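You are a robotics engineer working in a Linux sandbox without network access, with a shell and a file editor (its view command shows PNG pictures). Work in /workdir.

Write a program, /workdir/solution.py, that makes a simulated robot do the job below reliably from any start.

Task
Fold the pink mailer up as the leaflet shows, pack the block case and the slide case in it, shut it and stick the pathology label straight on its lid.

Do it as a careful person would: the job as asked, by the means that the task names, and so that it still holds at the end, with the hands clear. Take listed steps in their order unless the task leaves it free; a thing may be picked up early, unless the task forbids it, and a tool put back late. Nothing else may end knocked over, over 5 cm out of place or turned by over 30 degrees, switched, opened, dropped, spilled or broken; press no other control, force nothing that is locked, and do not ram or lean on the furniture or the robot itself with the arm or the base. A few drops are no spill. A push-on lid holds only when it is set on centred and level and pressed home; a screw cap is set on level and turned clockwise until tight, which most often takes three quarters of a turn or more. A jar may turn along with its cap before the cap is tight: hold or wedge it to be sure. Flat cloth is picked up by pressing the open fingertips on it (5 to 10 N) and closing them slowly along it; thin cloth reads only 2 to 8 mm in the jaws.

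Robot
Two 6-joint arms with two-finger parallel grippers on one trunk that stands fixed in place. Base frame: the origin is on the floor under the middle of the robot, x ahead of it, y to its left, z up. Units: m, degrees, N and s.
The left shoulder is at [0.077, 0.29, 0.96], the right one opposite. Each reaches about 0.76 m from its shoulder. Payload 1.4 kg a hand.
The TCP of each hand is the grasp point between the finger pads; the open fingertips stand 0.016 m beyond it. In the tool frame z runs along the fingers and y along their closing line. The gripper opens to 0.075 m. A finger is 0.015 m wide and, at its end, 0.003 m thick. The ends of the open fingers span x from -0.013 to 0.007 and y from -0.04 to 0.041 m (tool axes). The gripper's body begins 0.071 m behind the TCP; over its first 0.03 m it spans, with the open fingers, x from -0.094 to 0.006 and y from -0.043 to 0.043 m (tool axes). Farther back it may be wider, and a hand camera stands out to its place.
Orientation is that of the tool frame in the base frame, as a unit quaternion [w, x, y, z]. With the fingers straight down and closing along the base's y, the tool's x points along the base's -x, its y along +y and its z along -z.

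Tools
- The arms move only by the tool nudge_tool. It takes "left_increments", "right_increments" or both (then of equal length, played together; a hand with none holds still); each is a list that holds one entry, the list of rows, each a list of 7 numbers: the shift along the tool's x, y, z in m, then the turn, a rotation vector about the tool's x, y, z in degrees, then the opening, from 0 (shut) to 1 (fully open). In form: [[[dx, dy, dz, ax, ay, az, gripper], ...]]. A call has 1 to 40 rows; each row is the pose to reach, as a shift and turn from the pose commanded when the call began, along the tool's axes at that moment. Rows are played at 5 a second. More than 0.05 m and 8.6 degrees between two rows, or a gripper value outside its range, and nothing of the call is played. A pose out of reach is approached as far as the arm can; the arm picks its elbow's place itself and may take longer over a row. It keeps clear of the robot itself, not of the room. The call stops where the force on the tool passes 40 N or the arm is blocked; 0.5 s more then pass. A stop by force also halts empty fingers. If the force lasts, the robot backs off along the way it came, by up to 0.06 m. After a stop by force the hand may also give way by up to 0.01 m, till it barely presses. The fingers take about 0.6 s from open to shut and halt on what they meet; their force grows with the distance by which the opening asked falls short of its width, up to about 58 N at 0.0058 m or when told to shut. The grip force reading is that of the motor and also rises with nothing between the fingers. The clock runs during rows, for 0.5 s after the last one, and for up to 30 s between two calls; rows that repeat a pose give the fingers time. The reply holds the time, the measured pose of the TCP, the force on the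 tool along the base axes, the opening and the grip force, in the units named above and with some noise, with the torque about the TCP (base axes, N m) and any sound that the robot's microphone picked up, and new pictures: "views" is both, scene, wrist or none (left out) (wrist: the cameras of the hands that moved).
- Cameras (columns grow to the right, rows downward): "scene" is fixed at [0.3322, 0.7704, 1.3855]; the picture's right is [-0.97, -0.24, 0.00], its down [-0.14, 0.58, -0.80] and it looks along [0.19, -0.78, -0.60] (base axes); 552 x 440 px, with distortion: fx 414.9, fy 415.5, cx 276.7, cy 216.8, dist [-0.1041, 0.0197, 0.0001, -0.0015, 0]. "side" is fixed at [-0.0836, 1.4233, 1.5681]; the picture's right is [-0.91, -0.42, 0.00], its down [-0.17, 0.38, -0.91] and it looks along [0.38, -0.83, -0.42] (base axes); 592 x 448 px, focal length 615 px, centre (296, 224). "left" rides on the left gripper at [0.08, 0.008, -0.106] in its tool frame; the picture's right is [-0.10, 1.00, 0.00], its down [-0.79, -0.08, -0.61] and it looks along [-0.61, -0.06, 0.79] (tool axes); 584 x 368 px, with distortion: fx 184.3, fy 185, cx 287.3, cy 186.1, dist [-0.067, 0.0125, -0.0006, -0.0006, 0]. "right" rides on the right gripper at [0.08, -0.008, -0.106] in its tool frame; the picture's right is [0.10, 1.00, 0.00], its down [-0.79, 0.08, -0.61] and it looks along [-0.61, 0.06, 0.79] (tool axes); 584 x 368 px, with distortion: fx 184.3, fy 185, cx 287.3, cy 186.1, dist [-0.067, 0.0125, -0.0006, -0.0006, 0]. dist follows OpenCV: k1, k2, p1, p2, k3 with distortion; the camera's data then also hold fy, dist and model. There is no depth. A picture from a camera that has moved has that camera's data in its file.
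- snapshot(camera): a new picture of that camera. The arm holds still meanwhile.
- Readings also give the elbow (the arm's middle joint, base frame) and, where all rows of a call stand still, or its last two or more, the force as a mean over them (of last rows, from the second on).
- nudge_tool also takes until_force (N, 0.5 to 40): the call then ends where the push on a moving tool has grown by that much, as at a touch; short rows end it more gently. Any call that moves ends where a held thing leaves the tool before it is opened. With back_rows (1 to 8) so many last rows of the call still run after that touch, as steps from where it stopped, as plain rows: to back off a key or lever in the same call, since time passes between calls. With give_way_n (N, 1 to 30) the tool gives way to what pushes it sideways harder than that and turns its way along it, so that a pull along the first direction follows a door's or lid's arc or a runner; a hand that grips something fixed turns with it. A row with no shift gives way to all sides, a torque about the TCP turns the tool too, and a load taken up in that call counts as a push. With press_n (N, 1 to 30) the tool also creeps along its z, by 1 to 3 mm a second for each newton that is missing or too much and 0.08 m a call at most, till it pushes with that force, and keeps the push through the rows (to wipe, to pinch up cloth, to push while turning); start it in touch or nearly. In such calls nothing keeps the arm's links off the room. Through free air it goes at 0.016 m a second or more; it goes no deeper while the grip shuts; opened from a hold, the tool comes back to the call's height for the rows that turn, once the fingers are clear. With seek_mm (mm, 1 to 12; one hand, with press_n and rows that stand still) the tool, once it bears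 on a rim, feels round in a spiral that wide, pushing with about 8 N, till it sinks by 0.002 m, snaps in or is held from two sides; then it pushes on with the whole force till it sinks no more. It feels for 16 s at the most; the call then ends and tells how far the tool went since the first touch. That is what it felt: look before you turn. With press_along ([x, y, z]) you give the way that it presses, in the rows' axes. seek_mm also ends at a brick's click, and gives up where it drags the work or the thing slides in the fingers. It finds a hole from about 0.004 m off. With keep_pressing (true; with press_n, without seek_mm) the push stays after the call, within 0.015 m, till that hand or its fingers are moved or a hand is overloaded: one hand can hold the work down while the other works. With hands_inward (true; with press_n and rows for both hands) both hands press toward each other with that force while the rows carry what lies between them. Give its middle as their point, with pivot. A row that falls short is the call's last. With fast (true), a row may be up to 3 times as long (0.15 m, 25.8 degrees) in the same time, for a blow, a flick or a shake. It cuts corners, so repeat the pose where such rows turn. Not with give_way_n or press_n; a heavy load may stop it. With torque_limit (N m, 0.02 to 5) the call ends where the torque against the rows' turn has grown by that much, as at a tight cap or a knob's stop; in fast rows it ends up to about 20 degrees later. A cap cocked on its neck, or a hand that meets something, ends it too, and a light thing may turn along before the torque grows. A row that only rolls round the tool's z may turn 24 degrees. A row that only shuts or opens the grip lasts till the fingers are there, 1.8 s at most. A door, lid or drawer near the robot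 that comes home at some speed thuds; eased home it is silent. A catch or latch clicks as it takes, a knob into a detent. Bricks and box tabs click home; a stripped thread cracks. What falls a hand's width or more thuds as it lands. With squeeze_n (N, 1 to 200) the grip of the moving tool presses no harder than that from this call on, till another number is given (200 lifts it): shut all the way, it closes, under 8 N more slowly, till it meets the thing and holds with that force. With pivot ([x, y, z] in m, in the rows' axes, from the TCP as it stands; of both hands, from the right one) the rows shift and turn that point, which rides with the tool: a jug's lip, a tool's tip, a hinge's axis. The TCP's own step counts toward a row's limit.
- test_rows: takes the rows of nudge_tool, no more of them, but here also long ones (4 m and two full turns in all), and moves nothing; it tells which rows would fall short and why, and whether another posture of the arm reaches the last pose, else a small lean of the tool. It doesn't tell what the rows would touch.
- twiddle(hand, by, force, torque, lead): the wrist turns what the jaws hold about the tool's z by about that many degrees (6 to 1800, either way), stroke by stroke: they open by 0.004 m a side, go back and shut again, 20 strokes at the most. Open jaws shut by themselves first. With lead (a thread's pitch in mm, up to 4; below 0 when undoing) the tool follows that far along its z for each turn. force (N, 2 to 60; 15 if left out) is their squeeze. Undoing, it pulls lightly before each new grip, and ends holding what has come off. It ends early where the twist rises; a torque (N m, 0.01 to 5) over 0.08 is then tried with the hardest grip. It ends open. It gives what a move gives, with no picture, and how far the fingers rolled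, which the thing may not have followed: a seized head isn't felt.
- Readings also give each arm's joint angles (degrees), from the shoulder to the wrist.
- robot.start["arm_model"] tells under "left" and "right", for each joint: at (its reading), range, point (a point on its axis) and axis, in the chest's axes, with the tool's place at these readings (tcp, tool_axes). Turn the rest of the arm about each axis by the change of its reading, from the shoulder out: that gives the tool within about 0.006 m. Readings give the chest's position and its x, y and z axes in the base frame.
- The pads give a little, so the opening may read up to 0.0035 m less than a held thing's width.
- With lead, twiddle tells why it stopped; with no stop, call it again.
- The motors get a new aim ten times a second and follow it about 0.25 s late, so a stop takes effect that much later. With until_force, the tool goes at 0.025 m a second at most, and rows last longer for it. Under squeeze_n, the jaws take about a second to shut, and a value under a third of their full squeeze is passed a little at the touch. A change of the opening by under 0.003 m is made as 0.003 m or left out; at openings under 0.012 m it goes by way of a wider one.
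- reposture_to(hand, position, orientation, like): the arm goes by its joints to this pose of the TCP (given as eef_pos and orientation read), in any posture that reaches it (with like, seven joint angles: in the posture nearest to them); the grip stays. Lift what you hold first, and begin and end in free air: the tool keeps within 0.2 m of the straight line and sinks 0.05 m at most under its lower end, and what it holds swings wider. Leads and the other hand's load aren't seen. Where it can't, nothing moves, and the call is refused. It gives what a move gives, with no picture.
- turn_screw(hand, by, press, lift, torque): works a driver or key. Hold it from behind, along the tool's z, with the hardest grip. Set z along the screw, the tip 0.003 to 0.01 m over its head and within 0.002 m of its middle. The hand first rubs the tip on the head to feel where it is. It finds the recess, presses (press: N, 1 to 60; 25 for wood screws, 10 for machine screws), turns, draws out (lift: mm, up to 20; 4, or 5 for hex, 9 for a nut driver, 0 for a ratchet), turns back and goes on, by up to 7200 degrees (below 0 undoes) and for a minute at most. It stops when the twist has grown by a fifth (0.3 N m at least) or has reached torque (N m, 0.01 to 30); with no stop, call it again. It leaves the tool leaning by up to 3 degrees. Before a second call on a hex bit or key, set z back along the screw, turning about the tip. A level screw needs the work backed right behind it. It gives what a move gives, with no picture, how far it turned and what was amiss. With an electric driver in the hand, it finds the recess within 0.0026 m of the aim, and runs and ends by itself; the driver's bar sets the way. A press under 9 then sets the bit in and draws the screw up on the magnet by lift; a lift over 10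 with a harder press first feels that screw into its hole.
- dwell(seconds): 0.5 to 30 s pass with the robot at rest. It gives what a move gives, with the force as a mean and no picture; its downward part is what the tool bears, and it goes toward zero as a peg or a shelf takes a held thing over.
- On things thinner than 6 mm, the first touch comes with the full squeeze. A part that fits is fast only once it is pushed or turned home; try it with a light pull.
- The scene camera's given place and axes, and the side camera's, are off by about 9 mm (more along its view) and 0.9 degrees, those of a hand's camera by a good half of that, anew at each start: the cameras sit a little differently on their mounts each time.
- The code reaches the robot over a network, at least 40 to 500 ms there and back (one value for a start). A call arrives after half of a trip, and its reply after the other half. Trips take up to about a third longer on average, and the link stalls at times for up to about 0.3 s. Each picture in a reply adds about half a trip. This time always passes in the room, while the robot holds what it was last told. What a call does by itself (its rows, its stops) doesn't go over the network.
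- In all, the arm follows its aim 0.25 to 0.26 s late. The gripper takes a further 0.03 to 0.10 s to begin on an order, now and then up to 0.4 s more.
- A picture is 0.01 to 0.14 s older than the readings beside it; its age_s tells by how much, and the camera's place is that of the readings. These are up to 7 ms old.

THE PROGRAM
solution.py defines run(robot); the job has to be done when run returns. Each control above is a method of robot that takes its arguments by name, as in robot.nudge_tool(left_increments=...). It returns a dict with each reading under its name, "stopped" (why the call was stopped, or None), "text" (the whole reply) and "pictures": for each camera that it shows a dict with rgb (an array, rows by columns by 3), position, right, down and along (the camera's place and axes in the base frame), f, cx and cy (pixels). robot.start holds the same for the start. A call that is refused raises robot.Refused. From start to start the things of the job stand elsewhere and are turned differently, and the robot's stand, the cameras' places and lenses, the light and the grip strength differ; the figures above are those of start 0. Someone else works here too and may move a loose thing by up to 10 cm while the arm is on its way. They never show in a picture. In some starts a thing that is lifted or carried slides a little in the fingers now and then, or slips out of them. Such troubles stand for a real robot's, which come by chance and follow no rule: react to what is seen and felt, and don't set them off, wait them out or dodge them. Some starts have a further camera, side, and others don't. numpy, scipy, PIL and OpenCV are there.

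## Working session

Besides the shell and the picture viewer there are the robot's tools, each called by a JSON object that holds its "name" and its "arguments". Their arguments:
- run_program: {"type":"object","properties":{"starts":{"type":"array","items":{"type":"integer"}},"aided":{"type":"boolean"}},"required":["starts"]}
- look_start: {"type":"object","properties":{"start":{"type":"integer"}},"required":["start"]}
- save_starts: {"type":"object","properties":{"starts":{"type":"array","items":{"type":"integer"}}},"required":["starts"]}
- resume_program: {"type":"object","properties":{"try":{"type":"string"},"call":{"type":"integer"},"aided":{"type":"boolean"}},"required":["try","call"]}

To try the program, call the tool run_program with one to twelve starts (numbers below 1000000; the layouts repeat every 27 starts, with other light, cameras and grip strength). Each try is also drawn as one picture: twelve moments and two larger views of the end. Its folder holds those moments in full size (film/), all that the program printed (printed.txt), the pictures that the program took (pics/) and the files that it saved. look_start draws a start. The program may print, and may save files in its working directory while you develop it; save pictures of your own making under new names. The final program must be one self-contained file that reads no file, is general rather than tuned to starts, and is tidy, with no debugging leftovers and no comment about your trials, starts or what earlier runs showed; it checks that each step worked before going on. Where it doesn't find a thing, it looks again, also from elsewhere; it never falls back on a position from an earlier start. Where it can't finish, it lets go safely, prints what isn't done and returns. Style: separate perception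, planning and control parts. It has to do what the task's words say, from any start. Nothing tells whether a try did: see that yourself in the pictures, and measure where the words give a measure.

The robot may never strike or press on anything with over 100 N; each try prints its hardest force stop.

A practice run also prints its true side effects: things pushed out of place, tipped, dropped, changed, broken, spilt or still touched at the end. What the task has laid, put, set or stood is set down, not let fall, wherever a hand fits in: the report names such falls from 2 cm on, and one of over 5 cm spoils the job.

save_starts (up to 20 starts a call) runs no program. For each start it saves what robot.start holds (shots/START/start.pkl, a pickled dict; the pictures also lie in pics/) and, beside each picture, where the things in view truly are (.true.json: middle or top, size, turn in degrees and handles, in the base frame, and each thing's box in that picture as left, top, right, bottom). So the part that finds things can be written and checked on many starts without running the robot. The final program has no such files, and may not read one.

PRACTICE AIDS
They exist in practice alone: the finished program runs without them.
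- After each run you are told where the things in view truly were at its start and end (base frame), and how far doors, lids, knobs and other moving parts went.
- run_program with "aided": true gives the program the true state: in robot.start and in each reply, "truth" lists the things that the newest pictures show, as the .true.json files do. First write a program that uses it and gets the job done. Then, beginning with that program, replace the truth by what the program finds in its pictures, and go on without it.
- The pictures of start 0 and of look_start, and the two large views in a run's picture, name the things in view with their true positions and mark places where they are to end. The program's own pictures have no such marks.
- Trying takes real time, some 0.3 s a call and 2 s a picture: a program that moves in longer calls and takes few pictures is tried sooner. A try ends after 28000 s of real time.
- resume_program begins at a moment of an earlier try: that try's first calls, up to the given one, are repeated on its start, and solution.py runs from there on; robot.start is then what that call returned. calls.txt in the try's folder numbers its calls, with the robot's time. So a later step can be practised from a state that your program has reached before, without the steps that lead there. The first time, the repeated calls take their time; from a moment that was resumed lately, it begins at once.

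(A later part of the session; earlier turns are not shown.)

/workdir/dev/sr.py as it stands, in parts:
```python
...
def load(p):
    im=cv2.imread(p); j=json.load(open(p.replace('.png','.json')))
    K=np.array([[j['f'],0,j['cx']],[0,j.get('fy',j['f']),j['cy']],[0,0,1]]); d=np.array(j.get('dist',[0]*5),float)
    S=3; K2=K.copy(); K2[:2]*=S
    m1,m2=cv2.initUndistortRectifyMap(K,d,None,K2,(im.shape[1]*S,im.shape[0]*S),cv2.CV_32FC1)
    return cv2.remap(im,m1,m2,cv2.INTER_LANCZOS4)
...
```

View /workdir/v/a.png

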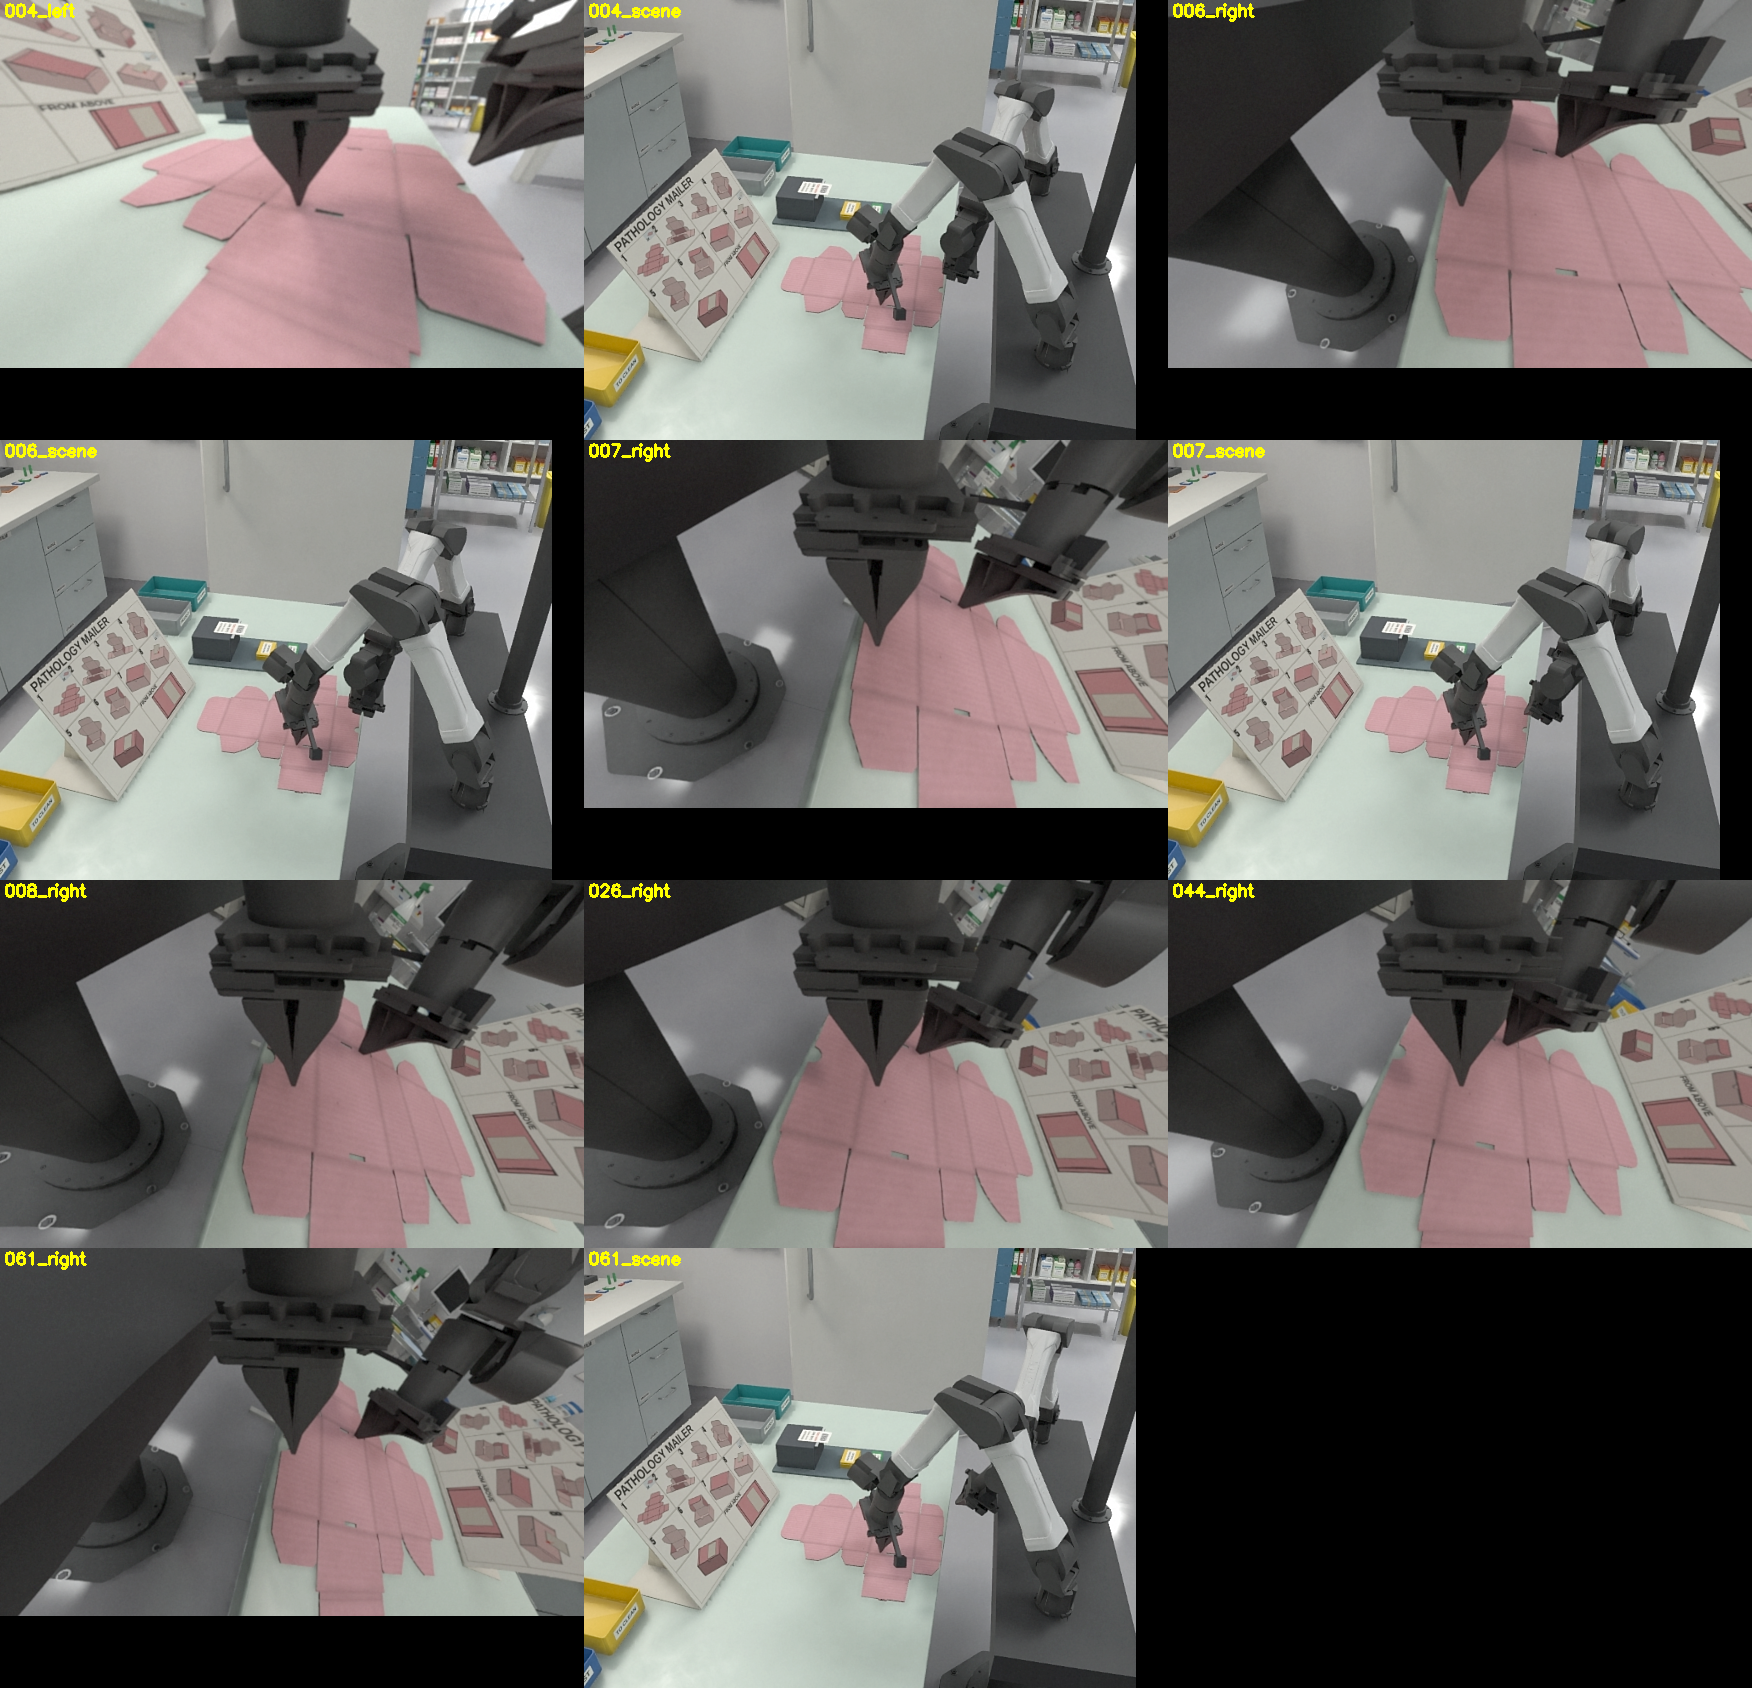

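```bash
cd /workdir; ls dev runs; wc -l dev/*.py
```

```text
dev:
an1.py
an2.py
an3.py
an4.py
base0.py
blank.npy
carve.py
e1.py
e2.py
e3.py
e4.py
e5.py
e6.py
e7.py
film.py
flat0.py
geom.py
kin0.py
mot0.py
pnp.pkl
poses.pkl
rect.py
sr.py

runs:
003_start0
004_start12
004_start20
004_start47
005_start20
006_start20
007_start20
008_start20
009_start20
010_start20
   14 dev/an1.py
   16 dev/an2.py
   25 dev/an3.py
   17 dev/an4.py
   43 dev/base0.py
   23 dev/carve.py
   12 dev/e1.py
   21 dev/e2.py
   12 dev/e3.py
   21 dev/e4.py
   16 dev/e5.py
   13 dev/e6.py
   20 dev/e7.py
   15 dev/film.py
   45 dev/flat0.py
   20 dev/geom.py
   24 dev/kin0.py
   84 dev/mot0.py
   35 dev/rect.py
   36 dev/sr.py
  512 total
```

```bash
cd /workdir; cat dev/base0.py dev/kin0.py dev/mot0.py dev/e6.py
```

```text
import numpy as np, pickle, time
from scipy.spatial.transform import Rotation as Rot, Slerp
from PIL import Image
np.set_printoptions(precision=4, suppress=True, linewidth=160)
def quat2R(q): return Rot.from_quat([q[1],q[2],q[3],q[0]]).as_matrix()
def T(R,p):
    M=np.eye(4); M[:3,:3]=R; M[:3,3]=p; return M
DOWN=np.diag([-1.,1,-1])
def Rz(a): return Rot.from_euler('z',a,degrees=True).as_matrix()
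def Ry(a): return Rot.from_euler('y',a,degrees=True).as_matrix()
def Rx(a): return Rot.from_euler('x',a,degrees=True).as_matrix()
class Ctl:
    def __init__(s,robot):
        s.r=robot; s.last=robot.start; s.log=[]
        s.cmd={h:s.meas(h) for h in('left','right')}
        s.grip={h:1.0 for h in('left','right')}
    def meas(s,h): return T(quat2R(s.last[h+'_orientation']),s.last[h+'_eef_pos'])
    def rows(s,h,goals,grip,step=0.03,ang=7):
        cur=s.cmd[h]; out=[]
        for g in goals:
            rv=Rot.from_matrix(cur[:3,:3].T@g[:3,:3]).as_rotvec()
            n=max(1,int(np.ceil(max(np.linalg.norm(g[:3,3]-cur[:3,3])/step,np.degrees(np.linalg.norm(rv))/ang))))
            for i in range(1,n+1):
                out.append(T(cur[:3,:3]@Rot.from_rotvec(rv*i/n).as_matrix(),cur[:3,3]+(g[:3,3]-cur[:3,3])*i/n))
            cur=g
        return out
    def move(s,h,goals,grip=None,step=0.03,ang=7,hold=0,**kw):
        if grip is not None: s.grip[h]=grip
        ps=s.rows(h,goals,grip,step,ang); ps+= [ps[-1]]*hold
        while ps:
            ch,ps=ps[:40],ps[40:]
            inv=np.linalg.inv(s.cmd[h]); rows=[]
            for p in ch:
                d=inv@p
                rows.append([*map(float,d[:3,3]),*map(float,Rot.from_matrix(d[:3,:3]).as_rotvec(degrees=True)),s.grip[h]])
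            k=dict(kw)
            if ps: k.pop('views',None)
            s.last=s.r.nudge_tool(**{h+'_increments':[rows]},**k)
            s.cmd[h]=ch[-1]; s.log.append(s.last)
            if s.last['stopped']:
                print('STOP',s.last['stopped']); break
        return s.last
    def save(s): pickle.dump(s.log,open('log.pkl','wb'))
SIDE={'left':1,'right':-1}
LIM=np.array([[-148,173],[-88,118],[2,175],[-88,88],[2,178],[-118,118]],float)
def fk(h,q):
    s=SIDE[h]; R1=Rz(-s*q[0]); p=np.array([0.06,0.3*s,0.96])+R1@(np.array([0.02,0,0])+Ry(q[1])@[0,0,.264]+Ry(q[1]+q[2]-90)@[.245,0,.06]+Ry(q[1]+q[2]+q[3]-180)@[0,0,-.074])
    R=R1@Ry(q[1]+q[2]+q[3]-180)@Rx(s*(q[4]-90))@Rz(s*q[5])@DOWN
    return T(R,p+R@[.044,0,.1664])
def ik(h,M):
    s=SIDE[h]; R=M[:3,:3]; w=M[:3,3]-R@[.044,0,.1664]-[0.06,0.3*s,0.96]
    a1=np.degrees(np.arctan2(w[1],w[0])); ph,a5,a6=Rot.from_matrix(Rz(-a1)@R@DOWN.T).as_euler('YXZ',degrees=True)
    p=Rz(-a1)@w-[.02,0,0]-Ry(ph)@[0,0,-.074]; d=np.hypot(p[0],p[2]); l1,l2=.264,np.hypot(.245,.06)
    c=(d*d-l1*l1-l2*l2)/(2*l1*l2)
    if abs(c)>1: return None
    e=np.arccos(c); q2=np.degrees(np.arctan2(p[0],p[2])-np.arctan2(l2*np.sin(e),l1+l2*c)); q3=np.degrees(e+np.arctan2(.06,.245))
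    return np.array([-s*a1,q2,q3,ph+180-q2-q3,90+s*a5,s*a6])
def margin(h,M):
    q=ik(h,M)
    if q is None: return -99
    return min((q-LIM[:,0]).min(),(LIM[:,1]-q).min(),q[2]-22)
def joints(r,h): return np.array(r[h+'_joint angles'])[[0,1,3,4,5,6]]
def jac(h,q):
    M=fk(h,q); J=np.zeros((6,6))
    for i in range(6):
        N=fk(h,q+np.eye(6)[i]*.01); J[:3,i]=(N[:3,3]-M[:3,3]); J[3:,i]=Rot.from_matrix(N[:3,:3]@M[:3,:3].T).as_rotvec()
    return J/np.radians(.01)
PLAY=np.array([.37,1.2,.8,.75,.68,.73]); KP=np.array([80,80,80,10,10,10.])
TIP=np.array([.002,0,.016])
def lerp(A,B,t):
    rv=Rot.from_matrix(A[:3,:3].T@B[:3,:3]).as_rotvec()
    return T(A[:3,:3]@Rot.from_rotvec(rv*t).as_matrix(),A[:3,3]+(B[:3,3]-A[:3,3])*t)
def gap(A,B): return np.linalg.norm(A[:3,3]-B[:3,3]),np.degrees(Rot.from_matrix(A[:3,:3].T@B[:3,:3]).magnitude())
def tip_pose(R,p,tip=TIP): return T(R,np.asarray(p)-R@tip)
class Arm: pass
class Mot:
    def __init__(s,robot,off,state=None):
        s.r=robot; s.last=robot.start; s.a={}; s.log=[]; s.n=0
        if state: s.a,s.n=state; return
        for h in SIDE:
            a=s.a[h]=dict(off=np.array(off[h]),grip=1.,F=np.zeros(3))
            a['cmd']=T(quat2R(s.last[h+'_orientation']),s.last[h+'_eef_pos']); a['goal']=s.pose(h)
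    def q(s,h):
        return joints(s.last,h)
    def pose(s,h): return fk(h,s.q(h)+s.a[h]['off'])
    def tip(s,h,tip=TIP): return (s.pose(h)@np.r_[tip,1])[:3]
    def plan(s,h,ways,step,ang):
        a=s.a[h]; cur,g,F=a['goal'],a['grip'],a['F']; out=[]
        for w in ways:
            if not isinstance(w,dict): w=dict(M=w)
            M=w.get('M',cur); g2=w.get('g',g); F2=np.array(w.get('F',F),float); d,r=gap(cur,M)
            n=w.get('n') or max(1,int(np.ceil(max(d/w.get('step',step),r/ang))))
            out+=[(lerp(cur,M,i/n),g+(g2-g)*i/n,F+(F2-F)*i/n) for i in range(1,n+1)]; cur,g,F=M,g2,F2
        return out
    def go(s,step=.02,ang=6,hold=1,views=None,tag=None,opts={},**ways):
        P={h:s.plan(h,w,step,ang) for h,w in ways.items()}; n=max(map(len,P.values()))+hold; C={}
        for h,p in P.items():
            a=s.a[h]; p=p+[p[-1]]*(n-len(p)); q=s.q(h); lead=np.clip(ik(h,a['cmd'])-q,-PLAY,PLAY); C[h]=[]
            if np.any(a['F']): q=ik(h,a['goal'])-a['off']; lead=a['lead']
            for M,g,F in p:
                qt=ik(h,M)
                if qt is None: raise RuntimeError(f'{h} out of reach {M[:3,3]}')
                qd=qt-a['off']; lead=np.clip(lead+10*(qd-q),-PLAY,PLAY); q=qd; qc=qd+lead
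                if np.any(F):
                    J=jac(h,qt); qc=qc+np.degrees(J.T@np.r_[F,np.cross(M[:3,:3]@TIP,F)]/KP)
                if np.any(qc<LIM[:,0]+1) or np.any(qc>LIM[:,1]-1) or qc[2]<17: raise RuntimeError(f'{h} limit {qc} {M[:3,3]}')
                C[h].append((fk(h,qc),g))
            a['goal'],a['grip'],a['F']=p[-1]; a['lead']=lead
        R={h:[] for h in C}; prev={h:s.a[h]['cmd'] for h in C}
        for i in range(n):
            k=max(1,*[int(np.ceil(max(d/.048,r/8.4))) for d,r in(gap(prev[h],C[h][i][0]) for h in C)])
            for h in C: R[h]+=[(lerp(prev[h],C[h][i][0],j/k),C[h][i][1]) for j in range(1,k+1)]; prev[h]=C[h][i][0]
        n=len(R[h])
        for i in range(0,n,40):
            kw=dict(opts)
            for h in R:
                inv=np.linalg.inv(s.a[h]['cmd']); rows=[]
                for M,g in R[h][i:i+40]:
                    d=inv@M; rows.append([*map(float,d[:3,3]),*map(float,Rot.from_matrix(d[:3,:3]).as_rotvec(degrees=True)),float(np.clip(g,0,1))])
                kw[h+'_increments']=[rows]; s.a[h]['cmd']=M
            if views and i+40>=n: kw['views']=views
            s.last=s.r.nudge_tool(**kw); s.n+=1; s.log.append((s.n,tag,pickle.loads(pickle.dumps(s.a)),{k:v for k,v in s.last.items() if k!='pictures'}))
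            for l in s.last['text'].split('\n'):
                if not l.startswith(('left_','right_','chest','time','left joints','right joints')): print('   >>',s.n,l[:200])
            if s.last['stopped']: break
        if tag: s.show(tag,list(ways))
        return s.last
    def settle(s,*hs,tol=.001,n=3):
        for i in range(n):
            bad=[h for h in hs if gap(s.pose(h),s.a[h]['goal'])[0]>tol]
            if not bad: break
            s.go(**{h:[s.a[h]['goal']] for h in bad})
    def snap(s,*cams):
        out={}
        for c in cams:
            r=s.r.snapshot(camera=c); s.n+=1; out.update(r['pictures'])
            if 'truth' in r: s.last['truth']=r['truth']
        return out
    def angles(s):
        sh=lambda n:''.join(w[0] for w in n.split()[2:]).upper()+('l' if n.endswith('r lid') else '')
        o=[]
        for t in s.last.get('truth',[]):
            if t['name']=='pink mailer': o.insert(0,'M%s/%g/t%g'%(t['centre'],t['yaw'],t['tilt']))
            elif 'now' in t and abs(t['now'])>.5: o.append('%s=%g'%(sh(t['name']),t['now']))
        return ' '.join(o)
    B=np.eye(4)
    def show(s,tag,hs):
        Bi=np.linalg.inv(s.B); f=lambda v:'['+' '.join('%.1f'%x for x in v)+']'
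        print(s.n,tag,*['%s tip%s e%s F%s w%.1f'%(h[0].upper(),f((Bi@np.r_[s.tip(h),1])[:3]*1e3),f(Bi[:3,:3]@(s.tip(h)-(s.a[h]['goal']@np.r_[TIP,1])[:3])*1e3),f(Bi[:3,:3]@s.last[h+'_ft_force']),s.last[h+'_grip_width']*1e3) for h in hs],s.angles())
    def save(s): pickle.dump(s.log,open('log.pkl','wb'))
OFF20={'left':[-0.26,0.24,0.19,-0.66,-0.73,-3.51],'right':[-0.32,0.16,0.36,-0.32,-0.59,-1.27]}
def run(robot):
    m=Mot(robot,OFF20); B=m.B=T(Rz(-87),[.389,.033,.740])
    W=lambda x,y,z:(B@[x/1e3,y/1e3,z/1e3,1])[:3]
    m.go(left=[dict(M=T(DOWN,[.27,.42,.98]),g=0)],right=[dict(M=T(DOWN,[.27,-.42,.98]),g=.5)])
    RL=Rz(-45)@Ry(-25)@DOWN; RR=Rz(3)@Rx(15)@DOWN; tp=np.array([.002,-.0188,.016])
    P=lambda x,y,z:tip_pose(RR,W(x,y,z),tp)
    m.go(left=[tip_pose(RL,W(-20,0,80)),tip_pose(RL,W(-20,0,15))],right=[P(230,-25,80),P(230,-25,12)])
    m.go(left=[dict(M=tip_pose(RL,W(-20,0,2)),n=3),dict(F=[0,0,-12],n=2)],right=[dict(M=P(228,-25,-4),n=4)],tag='down',views='both')
    for x,z in((218,-4),(208,-4),(198,-3),(194,2),(194,8),(192,16),(190,26),(186,38)):
        m.go(right=[P(x,-25,z)],step=.004,tag=f'{x},{z}',views='wrist'); print('     pad',(np.linalg.inv(B)@np.r_[m.tip('right',tp),1])[:3]*1e3)
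    m.snap('scene')
    m.go(right=[P(240,-25,30)],step=.01,tag='away',views='both')
    m.save()
```

View /workdir/v/leaflet.png

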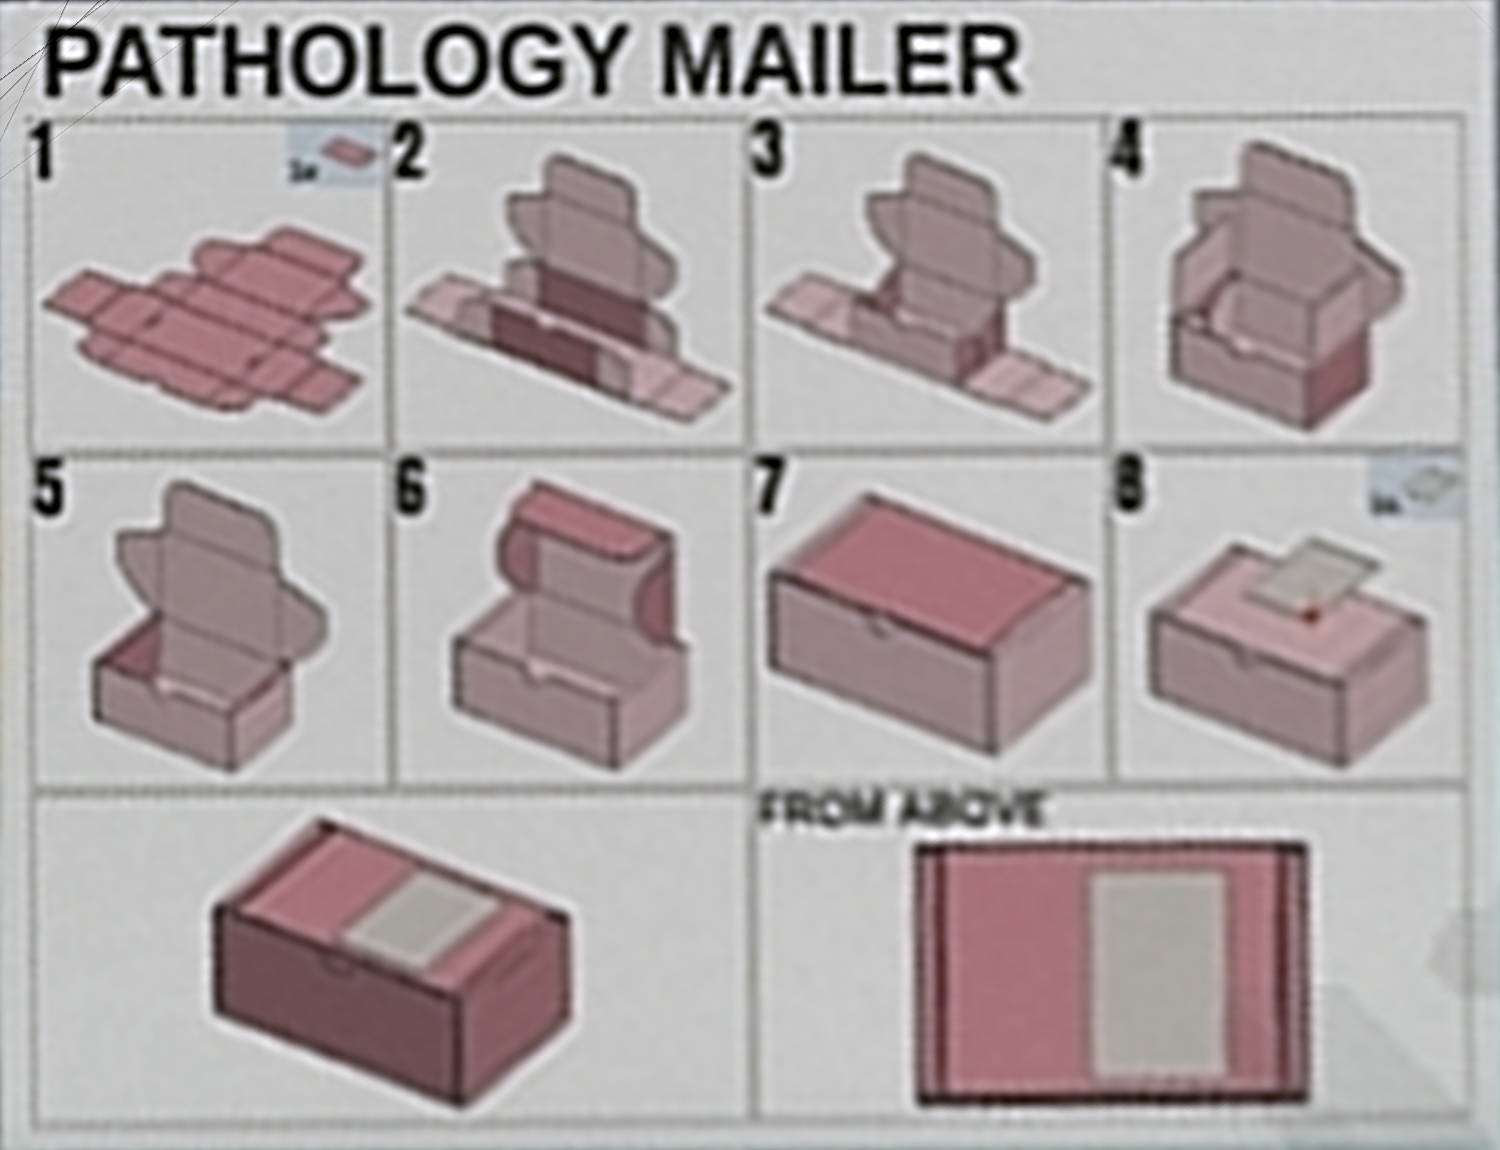

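View /workdir/v/blank.png

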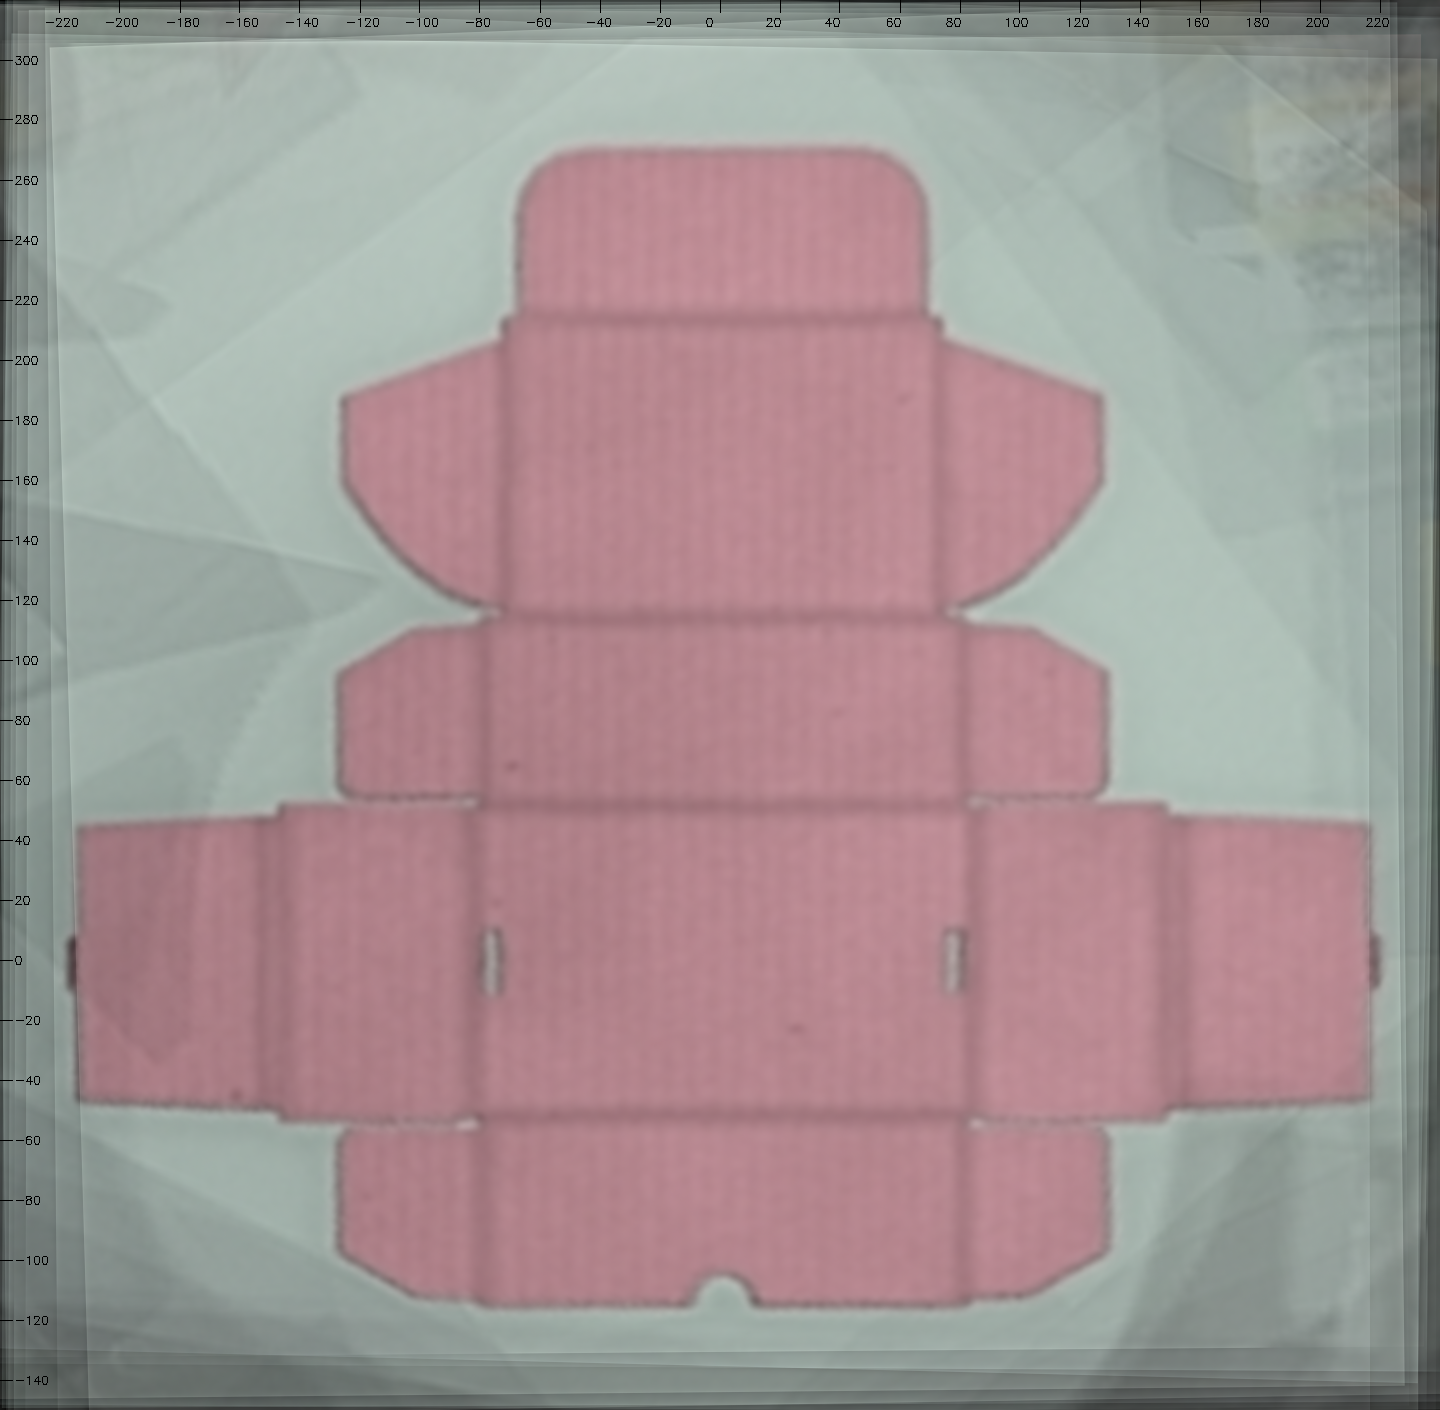

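```bash
cd /workdir; ls shots/20/pics runs/009_start20 runs/009_start20/pics runs/009_start20/film; cat dev/film.py; cat dev/flat0.py; python3 -c "
import json
for t in json.load(open('shots/20/pics/000_scene.true.json')): print(t)
" | cut -c1-260
```

```text
runs/009_start20:
calls.txt
film
film.png
log.pkl
pics
printed.txt
solution.py

runs/009_start20/film:
00_0s.png
01_11s.png
02_11s.png
03_13s.png
04_19s.png
05_19s.png
06_25s.png
07_25s.png
08_28s.png
09_30s.png
10_30s.png
11_30s.png

runs/009_start20/pics:
000_left.json
000_left.png
000_right.json
000_right.png
000_scene.json
000_scene.png
000_side.json
000_side.png
004_left.json
004_left.png
004_right.json
004_right.png
004_scene.json
004_scene.png
005_right.json
005_right.png
006_right.json
006_right.png
007_right.json
007_right.png
009_right.json
009_right.png
010_right.json
010_right.png
011_right.json
011_right.png
012_right.json
012_right.png
014_right.json
014_right.png
015_scene.json
015_scene.png
016_right.json
016_right.png
016_scene.json
016_scene.png

shots/20/pics:
000_left.json
000_left.png
000_left.true.json
000_right.json
000_right.png
000_right.true.json
000_scene.json
000_scene.png
000_scene.true.json
000_side.json
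000_side.png
000_side.true.json
import sys,glob,cv2,numpy as np,os
# film.py [run] pattern... : montage of the run's pictures
run=sorted(glob.glob('runs/*'))[-1]; a=sys.argv[1:]
if a and os.path.isdir('runs/'+a[0]): run='runs/'+a.pop(0)
fs=[f for p in (a or ['pics/*']) for f in sorted(glob.glob(f'{run}/{p}.png' if '/' in p else f'{run}/pics/{p}.png')) if not os.path.basename(f).startswith('000_')]
fs=fs[-12:] if len(fs)>12 else fs; ims=[]
for f in fs:
    im=cv2.imread(f)
    if 'left' in f or 'right' in f: im=im[::-1,::-1].copy()
    im=(255*(im/255.)**.75).astype(np.uint8); s=min(584/im.shape[1],440/im.shape[0]); im=cv2.resize(im,None,fx=s,fy=s,interpolation=cv2.INTER_AREA)
    t=np.zeros((440,584,3),np.uint8); t[:im.shape[0],:im.shape[1]]=im; cv2.putText(t,os.path.basename(f)[:-4],(4,16),0,.55,(0,255,255),2); ims.append(t)
nc=3 if len(ims)>4 else 2
while len(ims)%nc: ims.append(ims[0]*0)
rows=[np.hstack(ims[i:i+nc]) for i in range(0,len(ims),nc)]; rows=[r[:np.nonzero(r.any((1,2)))[0].max()+1] for r in rows]
cv2.imwrite('v/a.png',np.vstack(rows)); print(run,len(fs))
import cv2
from scipy.optimize import least_squares
from scipy.ndimage import map_coordinates
HALF=[(10.5,-114.5),(80,-114.5),(80,-111.5),(104,-111),(128.3,-95.5),(128.3,-58),(124,-54.5),(None),(83,-52),(147.5,-52),(147.5,-48.8),(215,-45.5),(215,-9),None,(215,9),(215,45.5),(147.5,48.8),(147.5,52),(83,52),None,(124,54.5),(128.3,58),(128.3,95.5),(104,111),(86,111.5),None,(80,118.5),(92,123.5),(103,131),(116,145),(126.5,160),(126.5,187.5),(73.5,206),(73.5,214),(68.3,214),(68.3,250),(66,259),(58,267.5),(48,270.3),(0,270.3)]
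def outline(half=HALF,ds=6):
    P=[];N=[];I=[]
    for i,(a,b) in enumerate(zip(half[:-1],half[1:])):
        if a is None or b is None: continue
        a,b=np.array(a,float),np.array(b,float); L=np.linalg.norm(b-a)
        if L<7: continue
        d=(b-a)/L; n=np.array([d[1],-d[0]])
        for t in np.linspace(3,L-3,max(1,int(L/ds))):
            p=a+d*t
            if abs(abs(p[1])-52)<1 and p[0]<132: continue
            for s in(1,-1): P.append(p*[s,1]); N.append(n*[s,1]); I.append(i)
    return np.array(P)/1000,np.array(N),np.array(I)
def camT(p): return T(np.array([p['right'],p['down'],p['along']]).T,p['position'])
def ortho(M):
    u,_,v=np.linalg.svd(M[:3,:3]); return T(u@v,M[:3,3])
def proj(p,C,P):
    Q=(P-C[:3,3])@C[:3,:3]; z=np.maximum(Q[:,2],1e-3); x,y=Q[:,0]/z,Q[:,1]/z; d=p.get('dist',[0]*5); r2=x*x+y*y
    f=1+d[0]*r2+d[1]*r2*r2+d[4]*r2**3
    u=x*f+2*d[2]*x*y+d[3]*(r2+2*x*x); v=y*f+d[2]*(r2+2*y*y)+2*d[3]*x*y
    return np.stack([u*p['f']+p['cx']-PO,v*p.get('fy',p['f'])+p['cy']-PO],1)
PO=0.5
def dT(x): return T(Rot.from_rotvec(x[3:6]).as_matrix(),x[:3])
def fitcam(p,C,B,half=HALF):
    f=p['rgb'].astype(np.float32); rg=cv2.GaussianBlur(f[...,0]-f[...,1],(0,0),.8); br=cv2.GaussianBlur(f.mean(2),(0,0),.8)
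    P2,N2,I=outline(half); H,W=rg.shape
    for rad in(30,20,10,5,3,3):
        Pw=np.c_[P2,P2[:,0]*0]@B[:3,:3].T+B[:3,3]; Nw=np.c_[N2,N2[:,0]*0]@B[:3,:3].T
        Pw[:,2]=np.where(((C[:3,3]-Pw)*Nw).sum(1)>0,.7415,.7428)
        u=proj(p,C,Pw); t=proj(p,C,Pw+np.cross([0,0,1],Nw)*.001)-u; n=np.c_[t[:,1],-t[:,0]]; n/=np.linalg.norm(n,axis=1)[:,None]+1e-9
        n*=np.sign(((proj(p,C,Pw+Nw*.001)-u)*n).sum(1))[:,None]
        s=np.arange(-rad-3,rad+3.01,.5); X=u[:,None]+n[:,None]*s[None,:,None]
        g=map_coordinates(rg,[X[...,1],X[...,0]],order=1,mode='nearest'); b=map_coordinates(br,[X[...,1],X[...,0]],order=1,mode='nearest')
        sc=g[:,:-12]-g[:,12:]; sc=np.where(b[:,12:]>.95*b[:,:-12],sc,0); dg=(g[:,5:-7]-g[:,7:-5])*(sc>15)
        k=dg.argmax(1); r=np.arange(len(k)); ok=(dg[r,k]>4)&(k>0)&(k<dg.shape[1]-1)&(u[:,0]>5)&(u[:,1]>5)&(u[:,0]<W-6)&(u[:,1]<H-6)
        w=np.exp(-.5*((np.arange(dg.shape[1])[None]-k[:,None])/3)**2)*np.maximum(g[:,5:-7]-g[:,7:-5],0)
        off=(w*s[6:-6]).sum(1)/(w.sum(1)+1e-9); q=u+n*off[:,None]
        if ok.sum()<30: return None
        res=lambda x:((proj(p,C@dT(x),Pw[ok])-q[ok])*n[ok]).sum(1)
        o=least_squares(lambda x:np.r_[res(x),x[:3]*50,x[3:]*5],np.zeros(6),loss='cauchy',f_scale=max(.4,rad/6),x_scale=.01); C=C@dT(o.x)
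    e=res(np.zeros(6))
    return dict(C=C,e=e,P=Pw[ok],q=q[ok],n=n[ok],I=I[ok],N=Nw[ok])
time_s
things
```

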